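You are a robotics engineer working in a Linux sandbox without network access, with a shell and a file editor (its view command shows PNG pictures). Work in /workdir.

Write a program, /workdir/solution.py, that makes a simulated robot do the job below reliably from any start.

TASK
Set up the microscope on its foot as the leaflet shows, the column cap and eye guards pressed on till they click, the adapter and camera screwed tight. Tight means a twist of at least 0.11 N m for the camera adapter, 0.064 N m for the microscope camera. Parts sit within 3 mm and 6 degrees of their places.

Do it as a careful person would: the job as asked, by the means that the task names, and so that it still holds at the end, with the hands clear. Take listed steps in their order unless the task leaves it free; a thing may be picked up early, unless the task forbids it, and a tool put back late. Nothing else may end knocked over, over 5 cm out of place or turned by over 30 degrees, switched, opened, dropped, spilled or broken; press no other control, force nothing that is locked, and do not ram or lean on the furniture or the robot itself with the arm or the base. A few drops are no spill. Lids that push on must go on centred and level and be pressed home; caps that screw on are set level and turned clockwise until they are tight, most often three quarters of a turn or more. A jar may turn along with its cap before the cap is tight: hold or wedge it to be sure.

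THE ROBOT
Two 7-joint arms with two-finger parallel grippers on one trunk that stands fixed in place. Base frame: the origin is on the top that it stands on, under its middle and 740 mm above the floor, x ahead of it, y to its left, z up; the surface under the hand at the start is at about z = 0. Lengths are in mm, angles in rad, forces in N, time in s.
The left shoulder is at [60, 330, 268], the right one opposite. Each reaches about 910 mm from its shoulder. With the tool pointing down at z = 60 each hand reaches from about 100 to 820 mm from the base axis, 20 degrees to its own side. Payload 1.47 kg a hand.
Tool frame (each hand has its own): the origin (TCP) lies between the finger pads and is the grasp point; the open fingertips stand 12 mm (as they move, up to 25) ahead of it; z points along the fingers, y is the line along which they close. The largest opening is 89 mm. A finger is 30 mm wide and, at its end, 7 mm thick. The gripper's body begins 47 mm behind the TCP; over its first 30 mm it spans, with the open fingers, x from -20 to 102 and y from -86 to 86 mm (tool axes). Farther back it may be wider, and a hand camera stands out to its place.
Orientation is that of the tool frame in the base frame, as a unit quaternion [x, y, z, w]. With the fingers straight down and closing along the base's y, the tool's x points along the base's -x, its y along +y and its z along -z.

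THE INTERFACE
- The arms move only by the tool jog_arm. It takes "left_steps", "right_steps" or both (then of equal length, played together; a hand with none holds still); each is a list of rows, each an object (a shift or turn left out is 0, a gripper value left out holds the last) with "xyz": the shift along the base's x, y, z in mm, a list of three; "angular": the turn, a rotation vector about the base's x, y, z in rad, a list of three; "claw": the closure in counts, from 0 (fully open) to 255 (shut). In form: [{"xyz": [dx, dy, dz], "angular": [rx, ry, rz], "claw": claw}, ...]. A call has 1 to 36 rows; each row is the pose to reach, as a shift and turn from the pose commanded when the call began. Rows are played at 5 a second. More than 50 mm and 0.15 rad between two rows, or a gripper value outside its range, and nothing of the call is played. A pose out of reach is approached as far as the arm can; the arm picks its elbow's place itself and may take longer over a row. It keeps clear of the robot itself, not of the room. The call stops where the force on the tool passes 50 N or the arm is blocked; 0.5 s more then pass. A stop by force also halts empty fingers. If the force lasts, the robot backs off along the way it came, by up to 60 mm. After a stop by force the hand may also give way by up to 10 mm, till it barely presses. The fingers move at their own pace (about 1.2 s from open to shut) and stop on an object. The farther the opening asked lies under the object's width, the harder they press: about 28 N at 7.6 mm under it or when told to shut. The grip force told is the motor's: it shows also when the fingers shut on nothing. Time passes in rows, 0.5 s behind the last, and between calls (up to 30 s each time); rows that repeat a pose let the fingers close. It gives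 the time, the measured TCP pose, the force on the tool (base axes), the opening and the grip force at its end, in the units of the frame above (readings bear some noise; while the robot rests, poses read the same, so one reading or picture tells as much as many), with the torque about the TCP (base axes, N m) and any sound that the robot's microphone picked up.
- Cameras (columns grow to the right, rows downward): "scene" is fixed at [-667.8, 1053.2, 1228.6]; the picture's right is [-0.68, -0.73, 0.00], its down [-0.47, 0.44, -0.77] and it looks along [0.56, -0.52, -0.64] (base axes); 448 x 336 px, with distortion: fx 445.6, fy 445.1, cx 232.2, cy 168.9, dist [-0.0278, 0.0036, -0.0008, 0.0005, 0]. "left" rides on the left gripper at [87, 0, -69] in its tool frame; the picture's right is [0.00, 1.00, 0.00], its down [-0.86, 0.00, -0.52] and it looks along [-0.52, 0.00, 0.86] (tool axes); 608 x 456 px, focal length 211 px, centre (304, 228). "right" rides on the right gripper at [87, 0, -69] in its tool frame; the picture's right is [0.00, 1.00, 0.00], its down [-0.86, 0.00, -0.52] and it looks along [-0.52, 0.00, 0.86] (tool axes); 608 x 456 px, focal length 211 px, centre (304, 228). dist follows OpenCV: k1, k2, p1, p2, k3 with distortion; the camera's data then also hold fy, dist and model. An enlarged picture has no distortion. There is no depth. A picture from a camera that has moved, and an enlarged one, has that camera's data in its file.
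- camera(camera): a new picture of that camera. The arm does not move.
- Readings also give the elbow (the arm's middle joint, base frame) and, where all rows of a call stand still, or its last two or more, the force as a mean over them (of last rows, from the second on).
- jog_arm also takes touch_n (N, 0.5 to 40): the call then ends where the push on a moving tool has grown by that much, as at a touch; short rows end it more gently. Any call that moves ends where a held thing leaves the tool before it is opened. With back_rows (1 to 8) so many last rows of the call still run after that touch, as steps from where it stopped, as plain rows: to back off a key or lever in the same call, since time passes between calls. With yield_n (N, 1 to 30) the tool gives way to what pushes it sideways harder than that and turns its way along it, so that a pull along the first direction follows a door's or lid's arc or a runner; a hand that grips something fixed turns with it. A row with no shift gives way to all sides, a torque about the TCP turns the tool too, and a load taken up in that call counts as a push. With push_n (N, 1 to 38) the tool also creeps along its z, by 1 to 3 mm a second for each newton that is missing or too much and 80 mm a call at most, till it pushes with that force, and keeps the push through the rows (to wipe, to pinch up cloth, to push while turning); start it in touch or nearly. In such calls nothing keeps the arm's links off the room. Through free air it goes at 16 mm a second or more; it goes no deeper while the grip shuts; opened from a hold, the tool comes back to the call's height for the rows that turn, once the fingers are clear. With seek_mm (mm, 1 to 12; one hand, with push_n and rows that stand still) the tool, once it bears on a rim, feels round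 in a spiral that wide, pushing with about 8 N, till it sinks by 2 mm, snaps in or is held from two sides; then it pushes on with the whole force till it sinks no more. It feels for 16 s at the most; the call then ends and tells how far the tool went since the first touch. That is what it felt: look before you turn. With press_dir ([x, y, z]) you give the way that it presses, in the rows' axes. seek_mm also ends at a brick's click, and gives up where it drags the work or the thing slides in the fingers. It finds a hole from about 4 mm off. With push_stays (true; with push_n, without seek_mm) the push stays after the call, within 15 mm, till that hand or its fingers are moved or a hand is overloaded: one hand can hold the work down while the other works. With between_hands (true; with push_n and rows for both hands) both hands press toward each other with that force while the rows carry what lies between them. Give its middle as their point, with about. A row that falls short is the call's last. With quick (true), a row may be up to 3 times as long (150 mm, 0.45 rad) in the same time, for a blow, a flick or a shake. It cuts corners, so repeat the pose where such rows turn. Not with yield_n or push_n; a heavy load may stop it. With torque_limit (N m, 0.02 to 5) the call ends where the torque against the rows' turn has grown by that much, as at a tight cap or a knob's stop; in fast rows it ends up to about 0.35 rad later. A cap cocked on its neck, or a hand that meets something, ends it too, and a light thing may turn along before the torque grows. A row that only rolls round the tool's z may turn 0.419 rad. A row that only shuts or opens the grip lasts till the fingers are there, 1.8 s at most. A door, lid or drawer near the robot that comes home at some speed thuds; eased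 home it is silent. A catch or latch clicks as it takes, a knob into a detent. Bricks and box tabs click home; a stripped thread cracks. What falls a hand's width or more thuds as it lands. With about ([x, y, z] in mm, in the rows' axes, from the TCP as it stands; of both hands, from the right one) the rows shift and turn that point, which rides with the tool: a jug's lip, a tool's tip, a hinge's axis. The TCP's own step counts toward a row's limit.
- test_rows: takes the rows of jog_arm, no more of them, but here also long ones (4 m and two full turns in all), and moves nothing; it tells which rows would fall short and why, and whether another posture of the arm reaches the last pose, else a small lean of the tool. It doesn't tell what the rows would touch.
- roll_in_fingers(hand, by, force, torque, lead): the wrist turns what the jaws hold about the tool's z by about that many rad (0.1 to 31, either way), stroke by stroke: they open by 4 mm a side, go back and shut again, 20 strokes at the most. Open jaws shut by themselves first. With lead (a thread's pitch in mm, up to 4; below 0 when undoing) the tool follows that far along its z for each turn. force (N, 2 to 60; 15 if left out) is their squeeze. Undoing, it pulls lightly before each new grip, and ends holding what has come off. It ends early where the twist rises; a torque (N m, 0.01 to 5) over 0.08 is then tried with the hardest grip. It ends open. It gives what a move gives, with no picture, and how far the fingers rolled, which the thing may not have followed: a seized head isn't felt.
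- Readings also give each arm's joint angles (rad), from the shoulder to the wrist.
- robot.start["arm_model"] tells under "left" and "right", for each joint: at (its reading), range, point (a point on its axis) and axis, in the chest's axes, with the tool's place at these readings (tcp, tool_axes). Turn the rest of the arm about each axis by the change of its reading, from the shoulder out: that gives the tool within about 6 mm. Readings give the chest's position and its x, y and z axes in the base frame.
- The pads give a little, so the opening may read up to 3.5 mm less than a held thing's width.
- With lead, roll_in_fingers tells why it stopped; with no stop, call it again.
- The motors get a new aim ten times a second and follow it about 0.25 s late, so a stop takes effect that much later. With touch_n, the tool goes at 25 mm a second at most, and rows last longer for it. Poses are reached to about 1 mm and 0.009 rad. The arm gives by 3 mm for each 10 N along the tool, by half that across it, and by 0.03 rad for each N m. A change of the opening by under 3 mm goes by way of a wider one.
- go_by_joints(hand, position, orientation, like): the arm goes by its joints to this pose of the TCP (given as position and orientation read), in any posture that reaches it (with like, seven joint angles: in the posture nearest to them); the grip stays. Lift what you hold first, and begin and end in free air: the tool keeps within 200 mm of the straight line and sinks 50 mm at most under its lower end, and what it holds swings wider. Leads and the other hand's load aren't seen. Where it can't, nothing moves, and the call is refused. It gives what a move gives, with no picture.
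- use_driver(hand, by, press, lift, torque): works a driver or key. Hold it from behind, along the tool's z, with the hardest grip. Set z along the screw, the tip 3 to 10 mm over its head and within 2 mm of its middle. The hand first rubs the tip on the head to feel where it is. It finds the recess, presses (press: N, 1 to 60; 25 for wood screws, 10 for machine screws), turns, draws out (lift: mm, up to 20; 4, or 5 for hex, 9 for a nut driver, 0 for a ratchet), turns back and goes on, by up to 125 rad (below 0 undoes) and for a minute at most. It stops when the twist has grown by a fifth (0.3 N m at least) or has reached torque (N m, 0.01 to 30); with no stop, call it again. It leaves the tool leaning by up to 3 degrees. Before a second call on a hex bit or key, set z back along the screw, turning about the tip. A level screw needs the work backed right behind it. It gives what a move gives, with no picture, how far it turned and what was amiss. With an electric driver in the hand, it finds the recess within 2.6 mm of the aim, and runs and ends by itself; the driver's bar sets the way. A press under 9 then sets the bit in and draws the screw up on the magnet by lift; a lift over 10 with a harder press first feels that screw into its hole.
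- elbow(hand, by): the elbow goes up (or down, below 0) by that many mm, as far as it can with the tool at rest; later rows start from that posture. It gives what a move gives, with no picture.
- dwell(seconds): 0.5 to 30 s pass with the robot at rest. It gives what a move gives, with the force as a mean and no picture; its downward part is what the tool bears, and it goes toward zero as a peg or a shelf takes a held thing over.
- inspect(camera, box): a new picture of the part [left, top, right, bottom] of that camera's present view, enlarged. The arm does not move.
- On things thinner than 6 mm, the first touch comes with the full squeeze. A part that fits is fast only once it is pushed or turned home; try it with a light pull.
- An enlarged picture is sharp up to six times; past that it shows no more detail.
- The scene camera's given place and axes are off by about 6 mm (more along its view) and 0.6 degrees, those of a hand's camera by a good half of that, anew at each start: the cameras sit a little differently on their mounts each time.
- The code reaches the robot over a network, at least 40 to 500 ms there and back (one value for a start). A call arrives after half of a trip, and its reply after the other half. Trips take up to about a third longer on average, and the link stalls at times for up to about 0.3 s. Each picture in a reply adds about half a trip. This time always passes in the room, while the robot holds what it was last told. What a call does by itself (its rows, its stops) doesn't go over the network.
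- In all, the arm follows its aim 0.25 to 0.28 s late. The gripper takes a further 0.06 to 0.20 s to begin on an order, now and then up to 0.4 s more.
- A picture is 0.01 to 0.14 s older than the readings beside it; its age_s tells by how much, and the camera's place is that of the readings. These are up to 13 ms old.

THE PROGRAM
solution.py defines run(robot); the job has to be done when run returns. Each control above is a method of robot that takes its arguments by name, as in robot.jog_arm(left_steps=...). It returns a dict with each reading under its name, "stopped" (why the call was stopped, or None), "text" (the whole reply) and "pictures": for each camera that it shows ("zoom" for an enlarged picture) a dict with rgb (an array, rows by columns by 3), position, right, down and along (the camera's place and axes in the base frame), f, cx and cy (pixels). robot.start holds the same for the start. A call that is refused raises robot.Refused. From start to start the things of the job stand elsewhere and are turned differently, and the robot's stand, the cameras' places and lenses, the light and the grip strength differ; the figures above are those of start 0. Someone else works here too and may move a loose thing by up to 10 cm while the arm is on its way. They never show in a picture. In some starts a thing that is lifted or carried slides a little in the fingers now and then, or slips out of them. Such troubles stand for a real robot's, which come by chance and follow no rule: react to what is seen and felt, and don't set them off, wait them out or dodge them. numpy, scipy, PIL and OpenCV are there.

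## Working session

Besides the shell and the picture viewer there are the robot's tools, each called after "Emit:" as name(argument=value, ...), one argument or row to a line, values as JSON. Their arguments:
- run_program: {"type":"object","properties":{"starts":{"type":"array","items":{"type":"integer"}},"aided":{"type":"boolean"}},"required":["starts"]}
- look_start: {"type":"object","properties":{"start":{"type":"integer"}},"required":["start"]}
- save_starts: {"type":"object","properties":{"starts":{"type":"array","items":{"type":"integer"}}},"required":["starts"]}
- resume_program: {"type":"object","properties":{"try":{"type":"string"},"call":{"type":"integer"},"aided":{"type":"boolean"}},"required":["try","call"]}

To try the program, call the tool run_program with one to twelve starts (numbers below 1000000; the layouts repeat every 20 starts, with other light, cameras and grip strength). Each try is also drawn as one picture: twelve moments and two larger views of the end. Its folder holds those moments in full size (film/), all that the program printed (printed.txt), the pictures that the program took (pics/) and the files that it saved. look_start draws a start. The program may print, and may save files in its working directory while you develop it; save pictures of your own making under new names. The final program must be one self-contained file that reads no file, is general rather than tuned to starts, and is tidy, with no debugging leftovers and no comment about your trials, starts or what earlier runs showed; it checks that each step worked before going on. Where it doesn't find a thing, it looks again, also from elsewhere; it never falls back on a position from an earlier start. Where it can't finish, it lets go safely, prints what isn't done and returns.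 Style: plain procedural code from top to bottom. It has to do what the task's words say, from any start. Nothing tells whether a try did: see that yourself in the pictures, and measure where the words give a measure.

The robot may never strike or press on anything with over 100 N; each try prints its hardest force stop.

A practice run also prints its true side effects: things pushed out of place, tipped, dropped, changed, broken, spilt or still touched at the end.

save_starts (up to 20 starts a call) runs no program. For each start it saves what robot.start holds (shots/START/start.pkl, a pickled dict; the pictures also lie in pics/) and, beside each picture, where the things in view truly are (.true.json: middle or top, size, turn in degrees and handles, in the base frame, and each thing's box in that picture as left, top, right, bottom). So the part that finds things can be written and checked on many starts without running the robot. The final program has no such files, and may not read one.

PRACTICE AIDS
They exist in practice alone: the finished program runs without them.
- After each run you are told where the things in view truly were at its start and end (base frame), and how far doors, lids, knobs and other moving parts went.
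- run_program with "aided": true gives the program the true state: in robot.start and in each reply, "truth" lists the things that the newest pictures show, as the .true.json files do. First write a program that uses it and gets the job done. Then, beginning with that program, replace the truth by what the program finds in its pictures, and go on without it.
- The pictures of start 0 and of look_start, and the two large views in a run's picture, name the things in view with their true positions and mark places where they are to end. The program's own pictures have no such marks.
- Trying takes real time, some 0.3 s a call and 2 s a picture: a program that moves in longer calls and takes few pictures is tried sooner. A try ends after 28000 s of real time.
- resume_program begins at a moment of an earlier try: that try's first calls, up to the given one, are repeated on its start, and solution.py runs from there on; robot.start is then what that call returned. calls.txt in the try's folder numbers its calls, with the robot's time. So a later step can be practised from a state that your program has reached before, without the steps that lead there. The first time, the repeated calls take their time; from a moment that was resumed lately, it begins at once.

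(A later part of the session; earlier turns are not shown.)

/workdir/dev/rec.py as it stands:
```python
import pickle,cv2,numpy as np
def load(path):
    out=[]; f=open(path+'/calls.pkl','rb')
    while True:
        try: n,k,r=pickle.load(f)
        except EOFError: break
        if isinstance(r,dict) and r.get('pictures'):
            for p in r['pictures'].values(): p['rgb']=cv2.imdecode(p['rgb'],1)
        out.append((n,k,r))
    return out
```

```bash
cd /workdir && cat src/30_vision.py
```

```text
# ------------------------------------------------------------------ pictures

SEEN = 0.55         # the share of a part's outline that has to be found in a picture
MOUNT = frame(87, 0, -69, yaw=90, roll=-31.16)      # a hand camera's nominal pose in its tool frame
mounts = {}         # each hand camera's pose in its tool frame
table_tints = {}    # the table's tint in each hand camera
templates = {}      # colour samples of the parts, by kind, rest and direction of view

# Brightness, blueness and greenness, as logarithms relative to the table.
COLOURS = {'table': ((-0.25, 0.35), (-0.06, 0.05), (-0.04, 0.04)),
           'light': ((-0.2, 2), (0.09, 0.35), (-0.12, 0.02)),
           'grey': ((-0.75, 2), (-0.07, 0.35), (-0.12, 0.04)),
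           'dull': ((-0.85, -0.15), (-0.07, 0.14), (-0.07, 0.04)),
           'black': ((-9, -0.52), (-0.4, 0.4), (-0.15, 0.15)),
           'blue': ((-9, 2), (0.38, 9), (-9, 0.04)),
           'green': ((-9, 0.2), (0.12, 9), (0.04, 9)),
           'yellow': ((-0.9, 2), (-9, -0.25), (0.06, 9))}
# The colour that each shade shows on top and on the side.
LOOKS = {'white': ('light', 'grey'), 'metal': ('light', 'grey'), 'steel': ('light', 'dull'), 'lens': ('blue', 'black')}
# The directions of the slabs whose common part stands in for a block when rays are traced.
SLABS = np.array([[np.cos(k * np.pi / 8), np.sin(k * np.pi / 8), 0] for k in range(8)] + [[0, 0, 1]])


def view_of(hand, picture, position, gap):
    """A hand camera's picture with the tool's pose at that moment."""
    axes = np.column_stack([picture['right'], picture['down'], picture['along']])
    tool = frame(*position)
    tool[:3, :3] = Rotation.from_matrix(axes).as_matrix() @ MOUNT[:3, :3].T
    return {'hand': hand, 'tool': tool, 'gripper': gripper_shape(round(gap)), 'f': picture['f'],
            'centre': np.array([picture['cx'], picture['cy']]) - 0.5,
            'image': cv2.GaussianBlur(picture['rgb'].astype(np.float32), (0, 0), 0.7)}


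def camera_pose(view):
    return view['tool'] @ mounts[view['hand']]


def project(view, points):
    """Pixels and depths of points in the base frame."""
    x, y, depth = np.moveaxis(carry(inv(camera_pose(view)), points), -1, 0)
    depth = np.maximum(depth, 1)
    return np.stack([x * view['f'] / depth + view['centre'][0], y * view['f'] / depth + view['centre'][1]], -1), depth


def rays(view, stride=1):
    """For each pixel, the point 1 mm ahead of the camera that it shows."""
    rows, columns = view['image'].shape[:2]
    pixels = np.stack(np.meshgrid(np.arange(0, columns, stride), np.arange(0, rows, stride)), -1)
    return carry(camera_pose(view), np.insert((pixels - view['centre']) / view['f'], 2, 1, -1))


def span(start, along, w, d, r, z0, z1):
    """Where rays enter and leave a prism, as shares of their length; start and along are taken across the slabs."""
    half = np.append(np.abs(SLABS[:8, :2]) @ [w / 2 - r, d / 2 - r] + r, (z1 - z0) / 2)
    centre, reach = (SLABS[:, 2] * (z0 + z1) / 2 - start)[:, None] / along, half[:, None] / np.abs(along)
    return (centre - reach).max(0), (centre + reach).min(0)


def strikes(shape, eye, points, grow=0.):
    """For each block and each ray from the eye to a point, at what share of the ray they meet."""
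    shares, sights = [], (points - eye).reshape(-1, 3).T
    for solid in shape:
        start, along = SLABS @ carry(solid['into'], eye), SLABS @ solid['into'][:3, :3] @ sights + 1e-9
        w, d, r, z0, z1 = solid['size']
        near, far = span(start, along, w + 2 * grow, d + 2 * grow, r, z0 - grow, z1 + grow)
        if solid['hole']:
            hw, hd, hr, _ = solid['hole']
            enters, leaves = span(start, along, hw - 2 * grow, hd - 2 * grow, hr - max(grow, 0), z0 - 9, z1 + 9)
            near = np.where(enters <= near, np.maximum(near, leaves), near)
        shares.append(np.where((near < far) & (near > 0), near, np.inf).reshape(points.shape[:-1]))
    return np.array(shares)


def tints(view):
    """Each pixel's brightness, blueness and greenness."""
    red, green, blue = np.moveaxis(np.log(view['image'] + 4), 2, 0)
    return np.stack([red, blue - red, green - (red + blue) / 2], -1)


def learn_table_tint(hand, views):
    """Takes the commonest tint on the plane just before the robot as the table's."""
    samples = []
    for view in views:
        eye, ahead = camera_pose(view)[:3, 3], rays(view, 4)[:65]
        x = eye[0] + (ahead[..., 0] - eye[0]) * eye[2] / (eye[2] - ahead[..., 2])
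        samples.append(tints(view)[::4, ::4][:65][(x > 50) & (x < 450)])
    samples = np.concatenate(samples)
    counts, edges = np.histogram(samples[:, 1], np.arange(-1, 1, 0.04))
    table_tints[hand] = np.median(samples[np.abs(samples[:, 1] - edges[counts.argmax()] - 0.02) < 0.05], 0)


def colours(view, *names):
    """How well each pixel fits one of these colours, from 0 to 1; 'open' is where the robot hides nothing."""
    if 'colours' not in view:
        tint = tints(view) - table_tints[view['hand']].astype(np.float32)
        plain = tint[::4, ::4][(np.abs(tint[::4, ::4]) < [0.5, 0.04, 0.03]).all(-1)]
        if len(plain) > 500:
            tint -= np.percentile(plain, [60, 50, 50], 0).diagonal()
        fits = {'open': 1}
        for name, ranges in COLOURS.items():
            fits[name] = np.prod([np.clip(np.minimum(plane - low, high - plane) / soft + 0.5, 0, 1)
                                  for plane, (low, high), soft in zip(cv2.split(tint), ranges, (0.2, 0.04, 0.03))], 0)
        fits['grey'] *= 1 - 0.8 * fits['table']
        fits['dull'] *= 1 - 0.8 * fits['table']
        ahead, camera = rays(view, 4), camera_pose(view)
        shares = np.vstack([strikes(view['gripper'], mounts[view['hand']][:3, 3], carry(inv(view['tool']), ahead), 2),
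                            strikes(arm_bases(), camera[:3, 3], ahead)])
        unhidden = cv2.resize(np.float32(np.isinf(shares).all(0)), tint.shape[1::-1])
        view['colours'] = {name: np.uint8(255 * unhidden * fit) for name, fit in fits.items()}
    return np.max([view['colours'][name] for name in names], 0) / np.float32(255)


def sample(plane, pixels, outside=0.):
    """A picture's values at pixels, which are given as rows by columns by 2."""
    pixels = pixels.astype(np.float32)
    return np.concatenate([cv2.remap(plane, pixels[k:k + 30000], None, cv2.INTER_LINEAR, borderValue=outside)
                           for k in range(0, len(pixels), 30000)])


def pick(planes, which, pixels):
    """The values nearest to pixels in a stack of pictures that have a blank rim of one pixel."""
    u, v = np.clip(pixels[..., 0] + 1.5, 0, 609).astype(int), np.clip(pixels[..., 1] + 1.5, 0, 457).astype(int)
    return planes.ravel()[(which * 458 + v) * 610 + u]


# ------------------------------------------------------------------ finding parts by their colours

@functools.cache
def corners(kind):
    return np.concatenate([solid['hull'] for solid in SHAPES[kind]])


@functools.cache
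def middle(kind):
    return (corners(kind).min(0) + corners(kind).max(0)) / 2


@functools.cache
def radius(kind):
    return norm(corners(kind) - middle(kind)).max()


@functools.cache
def mass_centre(kind):
    sizes = np.array([solid['size'] for solid in SHAPES[kind]])
    volumes = sizes[:, 0] * sizes[:, 1] * (sizes[:, 4] - sizes[:, 3])
    return np.average([solid['hull'].mean(0) for solid in SHAPES[kind]], 0, volumes)


@functools.cache
def rests(kind):
    """The poses in which a part can stand or lie on a level surface, upright first."""
    points = corners(kind) - mass_centre(kind)
    faces = ConvexHull(points).equations
    rocked = frame(roll=6) @ turned(np.eye(4), 120)
    poses = [np.eye(4)]
    for *down, offset in faces[np.argsort(-faces[:, 3])]:
        pose = turning(down, -UP)
        stable = (points @ (rocked @ pose)[:, 2, :3].T).min(0).max() < offset + 0.05
        new = all((turned(pose, SYMMETRY[kind])[:, 2] @ other[2]).max() < 0.975 for other in poses)
        if stable and new and not (kind in REVERSIBLE and pose[2, 2] < -0.5):
            poses.append(pose)
    return [shifted(pose, [0, 0, -carry(pose, corners(kind))[:, 2].min()]) for pose in poses]


def own_colours(kind):
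    return {name for solid in SHAPES[kind] for name in LOOKS.get(solid['shade'], [solid['shade']])}


def template(kind, rest, bearing, slope):
    """Points on and just round a resting part as seen from one direction, with the colour due at each."""
    key = kind, rest.round(2).tobytes(), bearing, slope
    if key not in templates:
        shape, size = SHAPES[kind], radius(kind) + 6
        towards = inv(rest) @ frame(*carry(rest, middle(kind)), yaw=bearing, pitch=slope)
        eye = carry(towards, [0, 0, 350])
        chance = np.random.default_rng(0)
        ends = carry(towards, chance.uniform(-size, size, (1500, 3)) * [1, 1, 0])
        shares = strikes(shape, eye, ends)
        grown = strikes(shape, eye, ends, 2.5 + size / 12).min(0)
        around_it = np.isfinite(grown) & np.isinf(strikes(shape, eye, ends, 1.5).min(0))
        hit = np.isfinite(shares.min(0))
        points = eye + (ends - eye) * np.where(hit, shares.min(0), np.minimum(grown, 2))[:, None]
        on_top = distance_to(shape, points + rest[2, :3]) - distance_to(shape, points) > 0.6
        looks = np.array([LOOKS.get(solid['shade'], (solid['shade'],) * 2) for solid in shape])
        due = np.array([[list(COLOURS).index(name) for name in pair] for pair in looks])[shares.argmin(0), 1 - on_top]
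        weights = hit / np.sqrt(np.bincount(due[hit], minlength=len(COLOURS))[due] + 5)
        weights = 0.65 * weights / weights.sum() + 0.35 * around_it / around_it.sum()
        order = np.argsort(due * hit, kind='stable')
        picks = order[np.searchsorted(np.cumsum(weights[order]), (np.arange(128) * 0.618 + 0.004) % 1)]
        templates[key] = carry(rest, points[picks]), (due * hit)[picks]
    return templates[key]


def likeness_in(view, kind, rest, places, samples):
    """The summed colour fit and the number of visible samples, for a resting part at each place (x, y, yaw)."""
    if view.get('sought') != kind:
        planes = [colours(view, name) for name in (*COLOURS, 'open')]
        planes[0] = np.maximum(planes[0], 0.75 * (planes[-1] - colours(view, *own_colours(kind))))
        view.update(sought=kind, planes=np.array([np.pad(np.uint8(255 * plane), 1) for plane in planes]))
    planes = view['planes']
    sight = camera_pose(view)[:3, 3] - np.insert(places[:, :2], 2, carry(rest, middle(kind))[2], 1)
    bearings = np.round((np.degrees(np.arctan2(sight[:, 1], sight[:, 0])) - places[:, 2]) / 20).astype(int) % 18
    slopes = np.round(np.degrees(np.arccos(unit(sight)[:, 2])) / 15).astype(int)
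    bins, which = np.unique(slopes * 18 + bearings * (slopes > 0), return_inverse=True)
    found = [template(kind, rest, 20 * (k % 18), 15 * (k // 18)) for k in bins]
    points, due = (np.array([entry[k][:samples] for entry in found]).take(which, 0) for k in (0, 1))
    flat = (points[..., 0] + 1j * points[..., 1]) * np.exp(1j * np.radians(places[:, 2:]))
    pixels, _ = project(view, np.stack([flat.real + places[:, :1], flat.imag + places[:, 1:2], points[..., 2]], -1))
    return pick(planes, due, pixels).mean(1) / 255, pick(planes, len(COLOURS), pixels).mean(1) / 255


def sharpness(view, points):
    """The pixels of points, and a view's weight for them: high when they are near, 0 when out of the picture."""
    pixels, depth = project(view, points)
    inside = (np.abs(pixels[..., 0] - 304) < 340) & (np.abs(pixels[..., 1] - 228) < 260)
    return pixels, inside * (depth < 700) * np.minimum(view['f'] / depth, 1) ** 2


def likeness(views, kind, rest, places, samples=128):
    """How well the colours fit a part that rests at each of these places (x, y, yaw), from 0 to 1."""
    total, weight = np.full(len(places), 0.005), np.full(len(places), 0.02)
    for view in views:
        _, share = sharpness(view, np.insert(places[:, :2], 2, carry(rest, middle(kind))[2], 1))
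        seen = share > 0
        if seen.any():
            fit, visible = likeness_in(view, kind, rest, places[seen], samples)
            total[seen] += share[seen] * fit * visible
            weight[seen] += share[seen] * visible ** 2
    return total / weight


def colour_fit(views, kind, pose):
    """How well the colours fit a part in one pose."""
    place = carry(pose, middle(kind)) * [1, 1, 0]
    return likeness(views, kind, shifted(pose, -place), place[None])[0]


def coverage(views, names, points):
    """How far points show one of these colours, as a mean over the views that see them."""
    total, weight = 0, 0.02
    for view in views:
        pixels, share = sharpness(view, points)
        total = total + share * sample(colours(view, *names), pixels)
        weight = weight + share * sample(colours(view, 'open'), pixels)
    return total / weight


def spot(views, kind, rest, region, known=()):
    """The likeliest poses of a resting part in a region (x0, x1, y0, y1), beside known things: (likeness, pose)."""
    size = radius(kind)
    pace = 1.5 + size / 14
    rest = shifted(rest, -carry(rest, middle(kind)) * [1, 1, 0])
    cells = np.stack(np.meshgrid(np.arange(*region[:2], pace), np.arange(*region[2:], pace)), -1)
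    centres = np.insert(cells, 2, carry(rest, middle(kind))[2], -1)
    own = coverage(views, own_colours(kind), centres)
    bare = cv2.blur(coverage(views, ['table'], centres * [1, 1, 0]), (int(2.6 * size / pace) | 1,) * 2)
    on_foot = carry(rest, corners(kind))[:, 2].min() > 15
    centres = centres[(cv2.blur(own, (9, 9)) > 0.4) & (on_foot | (bare > 0.08))]
    for thing in known:
        centres = centres[distance_to(SHAPES[thing['kind']], carry(inv(thing['pose']), centres + [0, 0, 5])) > 4]
    yaws = np.arange(0, 360 / SYMMETRY[kind] if rest[2, 2] > 0.99 else 360, 15)
    places = np.column_stack([np.repeat(centres[:, :2], len(yaws), 0), np.tile(yaws, len(centres))])
    for samples, keep in ((10, 5000), (40, 600), (128, 600)):
        batches = np.array_split(places, len(places) * samples // 60000 + 1)
        scores = [likeness(views, kind, rest, batch, samples) for batch in batches]
        places = places[np.argsort(-np.concatenate(scores))[:keep]]
    steps = np.array(list(itertools.product((0, -1, 1), repeat=3))) * [pace, pace, 12 * (len(yaws) > 1)]
    spots = []
    while len(places) and len(spots) < 8:
        best = places[0]
        places = places[norm(places[:, :2] - best[:2]) > 0.6 * size]
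        for share in (0.6, 0.4, 0.2):
            scores = likeness(views, kind, rest, best + share * steps)
            best = best + share * steps[scores.argmax()]
        spots.append((scores.max(), frame(best[0], best[1], 0, best[2]) @ rest))
    return sorted(spots, key=lambda entry: -entry[0])


# ------------------------------------------------------------------ measuring parts by their edges

def visible_edges(view, kind, pose, others):
    """Points and tangents, in the part's frame, of the outlines and creases that a view should show."""
    shape = SHAPES[kind]
    eye = carry(inv(pose), camera_pose(view)[:3, 3])
    points, tangents, owners, rims = [], [], [], []
    for k, solid in enumerate(shape):
        one, other = solid['facets']
        front = [((eye - solid['points']) * facet).sum(1) > 0 for facet in (one, other)]
        keep = (front[0] != front[1]) | front[0] & ((one * other).sum(1) < 0.85)
        points.append(solid['points'][keep])
        tangents.append(solid['tangents'][keep])
        owners.append(np.where(solid['in hole'][keep], -1, k))
        rims.append((front[0] != front[1])[keep])
    points, tangents, owners, rims = map(np.concatenate, (points, tangents, owners, rims))
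    hidden = ((strikes(shape, eye, points, -0.2) < 0.999) & (np.arange(len(shape))[:, None] != owners)).any(0)
    blockers = [(SHAPES[name], place, -0.3) for name, place in others] + [(view['gripper'], view['tool'], 0.5)]
    for blocker, place, grow in blockers:
        into = inv(place) @ pose
        hidden |= (strikes(blocker, carry(into, eye), carry(into, points), grow) < 0.999).any(0)
    hidden |= (np.abs(project(view, carry(pose, points))[0] - [304, 228]) > [298, 222]).any(1)
    return points[~hidden], tangents[~hidden], rims[~hidden]


def edges_in_picture(view, pose, points, tangents):
    """Pixels, depths and normals of a part's edge points."""
    pixels, depth = project(view, carry(pose, points))
    return pixels, depth, unit(project(view, carry(pose, points + 0.1 * tangents))[0] - pixels)[:, ::-1] * [-1, 1]


def nearest_edges(view, pixels, normals, reach):
    """How far along its normal the picture's edge lies from each pixel, and how distinct it is."""
    steps = np.arange(-int(reach) - 3, int(reach) + 4)
    tangents = normals[:, ::-1] * [-1, 1]
    profile = sum(sample(view['image'], (pixels + side * tangents)[:, None] + normals[:, None] * steps[:, None])
                  for side in (-1.5, 0, 1.5)) / 3
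    slope = norm(profile[:, 2:] - profile[:, :-2])
    contrast = (slope / (profile[:, 1:-1].mean(2) + 40))[:, 1:-1]
    peaks = (slope[:, 1:-1] >= slope[:, :-2]) & (slope[:, 1:-1] > slope[:, 2:]) & (contrast > 0.035)
    merit = peaks * np.sqrt(contrast) * np.exp(-1.2 * (steps[2:-2] / reach) ** 2)
    row, k = np.arange(len(pixels)), merit.argmax(1)
    before, at, after = slope[row, k], slope[row, k + 1], slope[row, k + 2]
    offsets = steps[2:-2][k] + np.clip((before - after) / np.minimum(2 * (before - 2 * at + after), -1e-6), -1, 1)
    return offsets, (merit[row, k] > 0) * np.minimum(contrast[row, k] / 0.25, 1)


def fit_edges(views, kind, pose, axes, spread, reach, others=(), with_mounts=False):
    """Moves a part's pose till its edges lie on those in the views; gives it and the share of outline found.

    spread is how far the part may be off along and about the given axes, in mm and degrees.
    with_mounts fits the places of the cameras on their mounts too.
    """
    mount_spread = np.array([3, 3, 3, 0.5, 0.5, 0.5]) * (1 if with_mounts else 1e-6)
    spread = np.concatenate([spread, mount_spread, mount_spread]) * np.tile(np.repeat([1, np.pi / 180], 3), 3)
    state, start = np.zeros(18), pose
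    if with_mounts:
        state[6:] = np.ravel([step_to(MOUNT, mounts[hand]) for hand in HANDS])
    views = [view for view in views if norm(project(view, carry(pose, middle(kind)))[0] - [304, 228]) < 700]
    for count, step_reach in enumerate(np.append(np.geomspace(reach, 0.8, 7), [0.7, 0.6])):
        normal, pull, found = np.diag(spread ** -2.), -state / spread ** 2, []
        if count % 3 == 0:
            edges = [visible_edges(view, kind, pose, others) for view in views]
        for view, (points, tangents, rims) in zip(views, edges):
            if len(points) < 8:
                continue
            pixels, depth, normals = edges_in_picture(view, pose, points, tangents)
            points, camera = carry(pose, points), camera_pose(view)
            scale = view['f'] / np.median(depth)
            offsets, weights = nearest_edges(view, pixels, normals, max(step_reach * scale, 1.5))
            found.append(((weights > 0.2) * np.exp(-(offsets / (0.9 + 0.3 * scale)) ** 2))[rims])
            outlying = 1 + (offsets / max(0.4 * step_reach * scale, 0.6)) ** 2
            weights = 0.3 * weights / outlying / (0.3 + 0.15 * scale) ** 2
            local = carry(inv(camera), points)
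            rate = np.column_stack([normals, -(normals * local[:, :2]).sum(1) / depth]) * view['f'] / depth[:, None]
            along_axes = rate @ camera[:3, :3].T @ axes[:3, :3]
            jacobian = np.zeros((len(points), 18))
            jacobian[:, :6] = np.hstack([along_axes, np.cross(carry(inv(axes), points) - state[:3], along_axes)])
            first = 6 + 6 * HANDS.index(view['hand'])
            jacobian[:, first:first + 6] = -np.hstack([rate, np.cross(local, rate)])
            normal += jacobian.T @ (jacobian * weights[:, None])
            pull += jacobian.T @ (weights * offsets)
        state += spread * np.linalg.solve(normal * np.outer(spread, spread), pull * spread)
        pose = axes @ nudge(state[:6]) @ inv(axes) @ start
        if with_mounts:
            mounts.update({hand: MOUNT @ nudge(state[6 + 6 * k:]) for k, hand in enumerate(HANDS)})
    found = np.concatenate(found + [np.zeros(3)])
    return pose, found.mean()


def fit_resting(views, kind, pose, reach, others=(), with_mounts=False):
    """Fits a part that can only have slid or turned on the table."""
    axes = frame(*carry(pose, middle(kind)))
    return fit_edges(views, kind, pose, axes, [10, 10, 0.02, 0.01, 0.01, 10], reach, others, with_mounts)


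def edge_strengths(view):
    """For each of eight directions, how distinct an edge runs across it at each pixel."""
    if 'edges' not in view:
        image = view['image']
        down, right = np.gradient(image, axis=(0, 1)) / (image.mean(2, keepdims=True) + 40)
        across = np.array([norm(right * x + down * y) for x, y, _ in np.float32(SLABS[:8])])
        view['edges'] = np.clip((across - np.roll(across, 4, 0)) / 0.06, 0, 1)
    return view['edges']


def hunt_edges(view, kind, pose, axes, spread, others=()):
    """Like fit_edges, for a part that may be off by more than its edges lie apart: tries many poses first."""
    points, tangents, rims = visible_edges(view, kind, pose, others)
    if len(points) < 8:
        return pose, 0.
    chance, weights = np.random.default_rng(0), 1. + 2 * rims
    picks = chance.choice(len(points), 150, p=weights / weights.sum())
    _, depth, normals = edges_in_picture(view, pose, points[picks], tangents[picks])
    directions = np.round(np.arctan2(normals[:, 1], normals[:, 0]) * 8 / np.pi).astype(int) % 8
    points = carry(inv(axes) @ pose, points[picks])
    limits = np.multiply(spread, np.repeat([1, np.pi / 180], 3))
    steps = chance.normal(size=(6000, 6)) * limits
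    for slack in (1.2, 0.7, 0.4):
        size = int(slack * view['f'] / np.median(depth)) * 2 + 1
        planes = np.array([np.pad(cv2.blur(cv2.dilate(plane, np.ones((size, size))), (size, size)), 1)
                           for plane in edge_strengths(view)])
        scores = []
        for some in np.array_split(steps, 12):
            tried = points @ Rotation.from_rotvec(some[:, 3:]).as_matrix().swapaxes(1, 2) + some[:, None, :3]
            scores.append(pick(planes, directions, project(view, carry(axes, tried))[0]).mean(1))
        best = steps[np.argsort(0.004 * norm(steps / limits) ** 2 - np.concatenate(scores))[:100]]
        jitter = np.minimum(limits / 3, slack * np.repeat([1, 1 / radius(kind)], 3))
        steps = np.vstack([best, best.repeat(30, 0) + chance.normal(size=(3000, 6)) * jitter])
    starts = [np.zeros(6)]
    for step in best:
        if len(starts) < 5 and norm((step - starts) / jitter).min() > 4:
            starts.append(step)
    fits = [fit_edges([view], kind, axes @ nudge(step) @ inv(axes) @ pose, axes, np.divide(spread, 2), 1.5, others)
            for step in starts]
    return fits[np.argmax([fit[1] - 0.004 * norm(step / limits) ** 2 for fit, step in zip(fits, starts)])]
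```

```bash
cd /workdir/dev && cat x_reach.py hook.py mk.sh final.sh ed.py && python - <<'E'
import pickle
d=pickle.load(open('../runs/027_start106/reach.pkl','rb'))
print(len(d))
for e in d[:6]:
    print(e[:6]); print(e[7][:900]); print()
E
```

```text
def assemble(robot):
    import pickle
    room['table'] = np.array([-100, 700, -700, 995]); room['clutter'] = np.zeros(GRID.shape[:2])
    for hand in HANDS:
        high = shifted(measured(hand), [0, 0, max(0, 320 - measured(hand)[2, 3])])
        play(robot, hand, line(measured(hand), high) + arc(hand, high, parking(hand)), 89)
    out = []
    for hand in HANDS:
        for z in (20, 90, 170, 260, 340):
            for tilt, az, roll in [(0, 0, r) for r in (0, 90, 180, 270)] + list(itertools.product((20, 40, 60, 80), (0, 45, -45, 90, -90), (0, 180))):
                def pose(r):
                    return frame(*(shoulder(hand)[:2] + [r, 0]), z, az, 180 + tilt) @ frame(yaw=roll)
                if not np.isfinite(strain(hand, pose(330))) or not np.isfinite(strain(hand, pose(250))): continue
                lead = arc(hand, measured(hand), pose(330))
                lead = lead[::-1][::len(lead) // 8 + 1][::-1]
                poses = lead + [pose(r) for r in range(320, 60, -10)]
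                try: reply = robot._r.test_rows(**rows_for(hand, poses, 50))
                except robot.Refused as e: note('refused', e); continue
                out.append((hand, z, tilt, az, roll, len(lead), poses, reply['text']))
    pickle.dump(out, open('reach.pkl', 'wb'))

# ---- dev hook
import warnings as _w; _w.filterwarnings("ignore", "Gimbal")
import pickle as _pk, time as _tm, traceback as _tb, resource as _rs
class _Rec:
    def __init__(s, robot):
        s._r = robot; s.start = robot.start; s.Refused = robot.Refused; s.n = 0
        s.f = open('calls.pkl', 'wb'); _pk.dump(('start', {}, s._pack(robot.start)), s.f)
    def _pack(s, r):
        r = dict(r)
        if r.get('pictures'):
            r['pictures'] = {k: {**p, 'rgb': cv2.imencode('.png', p['rgb'])[1]} for k, p in r['pictures'].items()}
        return r
    def __getattr__(s, name):
        def call(**k):
            s.n += 1
            try: r = getattr(s._r, name)(**k)
            except s.Refused as e:
                _pk.dump((name, k, ('refused', str(e))), s.f); s.f.flush(); note('REFUSED', name, e); raise
            _pk.dump((name, k, s._pack(r)), s.f); s.f.flush()
            return r
        return call
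_log = []; _rec = []
def note(*a):
    def f(x):
        if isinstance(x, np.ndarray) and x.shape == (4, 4):
            return str(np.round(x[:3, 3], 1).tolist()) + str(np.round(Rotation.from_matrix(x[:3, :3]).as_euler('ZYX', degrees=True), 1).tolist())
        if isinstance(x, (np.ndarray, float, np.floating)): return str(np.round(np.asarray(x, float), 2).tolist())
        if isinstance(x, (tuple, list)): return '(' + ' '.join(map(f, x)) + ')'
        return str(x)
    _log[0].write('%d t%.0f ' % (_rec[0].n if _rec else 0, readings.get('time', 0)) + ' '.join(map(f, a)) + '\n'); _log[0].flush()
def said():
    return ' | '.join(l for l in readings['text'].split('\n') if not l.startswith(('time', 'left', 'right', 'chest')))[:300]
_run = run
def run(robot):
    _log[:] = [open('log.txt', 'w')]; _rec[:] = [_Rec(robot)]; t = _tm.time(); c = _tm.process_time()
    try: _run(_rec[0])
    except Exception: note(_tb.format_exc()); print(_tb.format_exc()[-600:])
    note('END real %.0f cpu %.0f rss %d' % (_tm.time() - t, _tm.process_time() - c, _rs.getrusage(0).ru_maxrss // 1024))
import copy as _cp, os as _os
_do_step = do_step
def where(hand, thing, step):
    seat = seat_of(step)
    return carry(inv(seat), (measured(hand) @ thing['held'])[:3, 3]), np.array(readings[hand + '_ft_force']) @ seat[:3, :3], np.array(readings[hand + '_wrist_torque']) @ seat[:3, :3], readings[hand + '_finger_gap'], said()
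def do_step(robot, step):
    if step is not STEPS[len(built) - 1]: return True
    _pk.dump(dict(things=things, built=built, room=room, mounts=mounts, table_tints=table_tints,
                  f={h: robot.start['pictures'][h]['f'] for h in HANDS}), open('state_%d.pkl' % robot.n, 'wb'))
    note('STEP', len(built), step['kind'], _tm.strftime('%H:%M:%S'), 'cpu %.0f rss %d' % (_tm.process_time(), _rs.getrusage(0).ru_maxrss // 1024))
    ok = _do_step(robot, step)
    return ok and len(built) < globals().get('STOP', 99)
if globals().get('STATE'):
    def get_to_know(robot):
        s = _pk.load(open(STATE, 'rb'))
        things[:] = s['things']; built[:] = s['built']; room.update(s['room']); mounts.update(s['mounts']); table_tints.update(s['table_tints'])
        robot.start['pictures'] = {h: {'f': s['f'][h]} for h in HANDS}
        return True
#!/bin/bash
# mk.sh [state file] [stop at len(built)] [extra.py]
cd /workdir; { cat src/*.py; [ -n "$1" ] && echo "STATE = '/workdir/$1'"; [ -n "$2" ] && echo "STOP = $2"; [ -n "$3" ] && cat $3; cat dev/hook.py; } > solution.py; python -m py_compile solution.py && python -m pyflakes solution.py 2>/dev/null | head
#!/bin/bash
cd /workdir; cat src/*.py | grep -v '^ *note(' > solution.py; python -m py_compile solution.py && python -m pyflakes solution.py 2>/dev/null | head; grep -n "note\|said\|where(hand" solution.py | grep -v "np.where"; awk 'length($0)>120 {print FNR": "length($0)}' solution.py; wc -l solution.py
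import re,sys
def sub(path, old, new, count=1):
    s=open('/workdir/src/'+path).read()
    assert s.count(old)>=1, (path, old[:60])
    assert count!=1 or s.count(old)==1, ('many', path, old[:60])
    open('/workdir/src/'+path,'w').write(s.replace(old,new))
def func(path, name, new):
    """replace a top-level function (with decorators)"""
    s=open('/workdir/src/'+path).read()
    m=re.search(r'^(@[^\n]*\n)*def '+name+r'\(.*?(?=^\S|\Z)', re.sub(r'(?m)^def '+name+r'\(', lambda x:x.group(0), s), re.S|re.M)
    start=m.start(); d=s.index('def '+name+'(',start)
    n=re.search(r'\n\n+(?=\S)', s[d:]); end=d+n.start()+1 if n else len(s)
    open('/workdir/src/'+path,'w').write(s[:start]+new.strip('\n')+'\n'+s[end:])
358
('left', 20, 0, 0, 90, 6)
left hand would fall short: row 22, 23, 24, 25, 26, 27, 28, 29, 30, 31, 32 (row 22: joint 4 at its end (1 is at the shoulder); short by 10.0 mm and 0.0 rad; no clear posture reaches the last pose from here)

('left', 20, 0, 0, 180, 6)
left hand would fall short: row 22, 23, 24, 25, 26, 27, 28, 29, 30, 31, 32 (row 22: joint 4 at its end (1 is at the shoulder); short by 11.0 mm and 0.0 rad; no clear posture reaches the last pose from here)

('left', 20, 0, 0, 270, 8)
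left hand would fall short: row 24, 25, 26, 27, 28, 29, 30, 31, 32, 33, 34 (row 24: joint 4 at its end (1 is at the shoulder); short by 10.0 mm and 0.0 rad; no clear posture reaches the last pose from here)

('left', 20, 20, 0, 180, 6)
left hand would fall short: row 30, 31, 32 (row 30: the arm would meet the robot's body; short by 8.0 mm and 0.0 rad; no clear posture reaches the last pose from here)

('left', 20, 20, 45, 0, 7)
left hand would fall short: row 29, 30, 31, 32, 33 (row 29: the arm would meet the robot's body; short by 12.0 mm and 0.0 rad; no clear posture reaches the last pose from here)

('left', 20, 20, 45, 180, 6)
left hand would fall short: row 26, 27, 28, 29, 30, 31, 32 (row 26: the arm would meet the robot's body; short by 4.0 mm and 0.0 rad; no clear posture reaches the last pose from here)
```

```bash
cd /workdir/dev && cat rp.py lg.py calls.py pics.py; ls ../runs | tail -40
```

```text
"""helpers to replay views of a recorded run"""
from data import *
import re
def note(*a): print(*[np.round(x,2) if isinstance(x,(np.ndarray,float)) else x for x in a])
def P(T): return str(np.round(T[:3,3],1).tolist())+str(np.round(Rotation.from_matrix(T[:3,:3]).as_euler('ZYX',degrees=True),1).tolist())
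def parse(s):
    return [frame(*eval(a),*eval(b)) for a,b in re.findall(r'(\[[-\d., ]+\])(\[[-\d., ]+\])',s)]
def opened(run):
    C=load('/workdir/runs/'+run); readings.update(C[0][2])
    L=open('/workdir/runs/'+run+'/log.txt').read().split('\n')
    T=parse([l for l in L if ' calibrated ' in l][-1]); mounts.update(left=MOUNT@T[1],right=MOUNT@T[2])
    V={}; rd=dict(C[0][2])
    for i,(n,k,r) in enumerate(C):
        if isinstance(r,dict):
            rd.update(r)
            if n=='inspect': V[i]=(k['camera'],r['pictures']['zoom'],rd[k['camera']+'_position'],rd[k['camera']+'_finger_gap'])
    first=[view_of(*V[i]) for i in sorted(V)[:8]]
    for h in HANDS: learn_table_tint(h,[v for v in first if v['hand']==h])
    find_table(first)
    return C,L,lambda i:view_of(*V[i])
def overlay(v,kind,pose,others=()):
    im=np.uint8(255*(np.clip(v['image'],0,255)/255.)**0.8)[...,::-1].copy()
    p,t,r=visible_edges(v,kind,pose,others)
    if len(p):
        for (x,y),rim in zip(project(v,carry(pose,p))[0],r): im[int(np.clip(y+.5,0,455)),int(np.clip(x+.5,0,607))]=(0,0,255) if rim else (0,255,0)
    return im
def show(ims,n=3):
    ims=list(ims)
    while len(ims)%n: ims.append(0*ims[0])
    cv2.imwrite('/workdir/v/a.png',np.vstack([np.hstack(ims[i:i+n]) for i in range(0,len(ims),n)]))
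"""lg.py run from_pattern [n-th] [max lines] [width]: compact log of one case/step"""
import sys,re
run,pat=sys.argv[1:3]; nth=int(sys.argv[3]) if len(sys.argv)>3 else 1; mx=int(sys.argv[4]) if len(sys.argv)>4 else 45; w=int(sys.argv[5]) if len(sys.argv)>5 else 170
L=open('/workdir/runs/%s/log.txt'%run).read().split('\n')
i=[k for k,l in enumerate(L) if re.search(pat,l)][nth-1]
out=[]; conf=[]
for l in L[i:]:
    if out and re.search(r' (CASE|STEP) ',l): break
    if ' confirm ' in l: conf.append(l); continue
    if conf: out.append(max(conf,key=lambda l:float(l.split()[-1]))); conf=[]
    if re.search(r'travel.*True None| elbow ',l): continue
    if ' recognise ' in l:
        l=re.sub(r'\) \(.*','',l)
        if float(l.rstrip(')').split()[-1])<1: continue
    out.append(l)
for l in out[:mx]:
    l=re.sub(r' t\d+ +',' ',l,count=1); l=re.sub(r'(-?\d+)\.(\d)\d?(?=[,\]])',lambda m:m.group(0) if abs(int(m.group(1)))<10 else m.group(1),l); l=l.replace(', ',',').replace('-0.0','0').replace('0.0,','0,')
    l=l.replace('the force on the tool changed by as much as was asked','TOUCH'); l=re.sub(r'; the commanded pose.*','',l); l=re.sub(r'head pan,tilt: \[.*?\]','',l)
    print(l[:w])
print(len(out),'lines')
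from rp import *
import sys
C,L,view=opened(sys.argv[1]); a,b=int(sys.argv[2]),int(sys.argv[3])
for i in range(a,b+1):
    n,k,r=C[i]
    if not isinstance(r,dict): print(i,n,r); continue
    h=k.get('hand') or k.get('camera') or ('left' if 'left_steps' in k else 'right')
    t=' | '.join(l for l in r['text'].split('\n') if not l.startswith(('left_','right_','chest','left joints','right joints','time','head pan')))
    if n=='inspect': print(i,n,h); continue
    last=k.get(h+'_steps',[{}])[-1]
    print(i,n,h,{a:(len(b) if a.endswith('steps') else b) for a,b in k.items() if a not in('hand','like','orientation','press_dir')}, np.round(last.get('xyz',[]),0), r.get(h+'_position'), r.get(h+'_ft_force'), np.round(r.get(h+'_joint angles',[]),2).tolist(), r.get(h+'_finger_gap'), t[:int(sys.argv[4]) if len(sys.argv)>4 else 160])
import sys; sys.path.insert(0,'/workdir/dev')
from rec import load
import numpy as np,cv2,functools
ims=[]; L=functools.cache(load)
for a in sys.argv[1:]:
    if not a.isdigit(): run='/workdir/runs/'+a; continue
    p=list(L(run)[int(a)][2]['pictures'].values())[0]; im=cv2.resize(p['rgb'],(608,456)); im=np.uint8(255*(im/255.)**0.7)[...,::-1].copy()
    cv2.putText(im,run[-2:]+':'+a,(5,20),0,0.7,(0,255,255),2); ims.append(im)
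n=3 if len(ims)>4 or len(ims)==3 else min(2,len(ims))
while len(ims)%n: ims.append(0*ims[0])
cv2.imwrite('/workdir/v/a.png',np.vstack([np.hstack(ims[i:i+n]) for i in range(0,len(ims),n)]))
021_start58
021_start59
021_start60
021_start61
021_start62
021_start63
022_start57
023_start64
023_start65
023_start66
023_start67
024_start68
024_start69
024_start70
024_start71
025_start72
025_start73
025_start74
025_start75
025_start76
025_start77
025_start78
025_start79
025_start80
025_start81
025_start82
025_start83
026_start100
026_start101
026_start102
026_start103
026_start104
026_start105
026_start106
026_start107
026_start108
026_start109
026_start110
026_start111
027_start106
```

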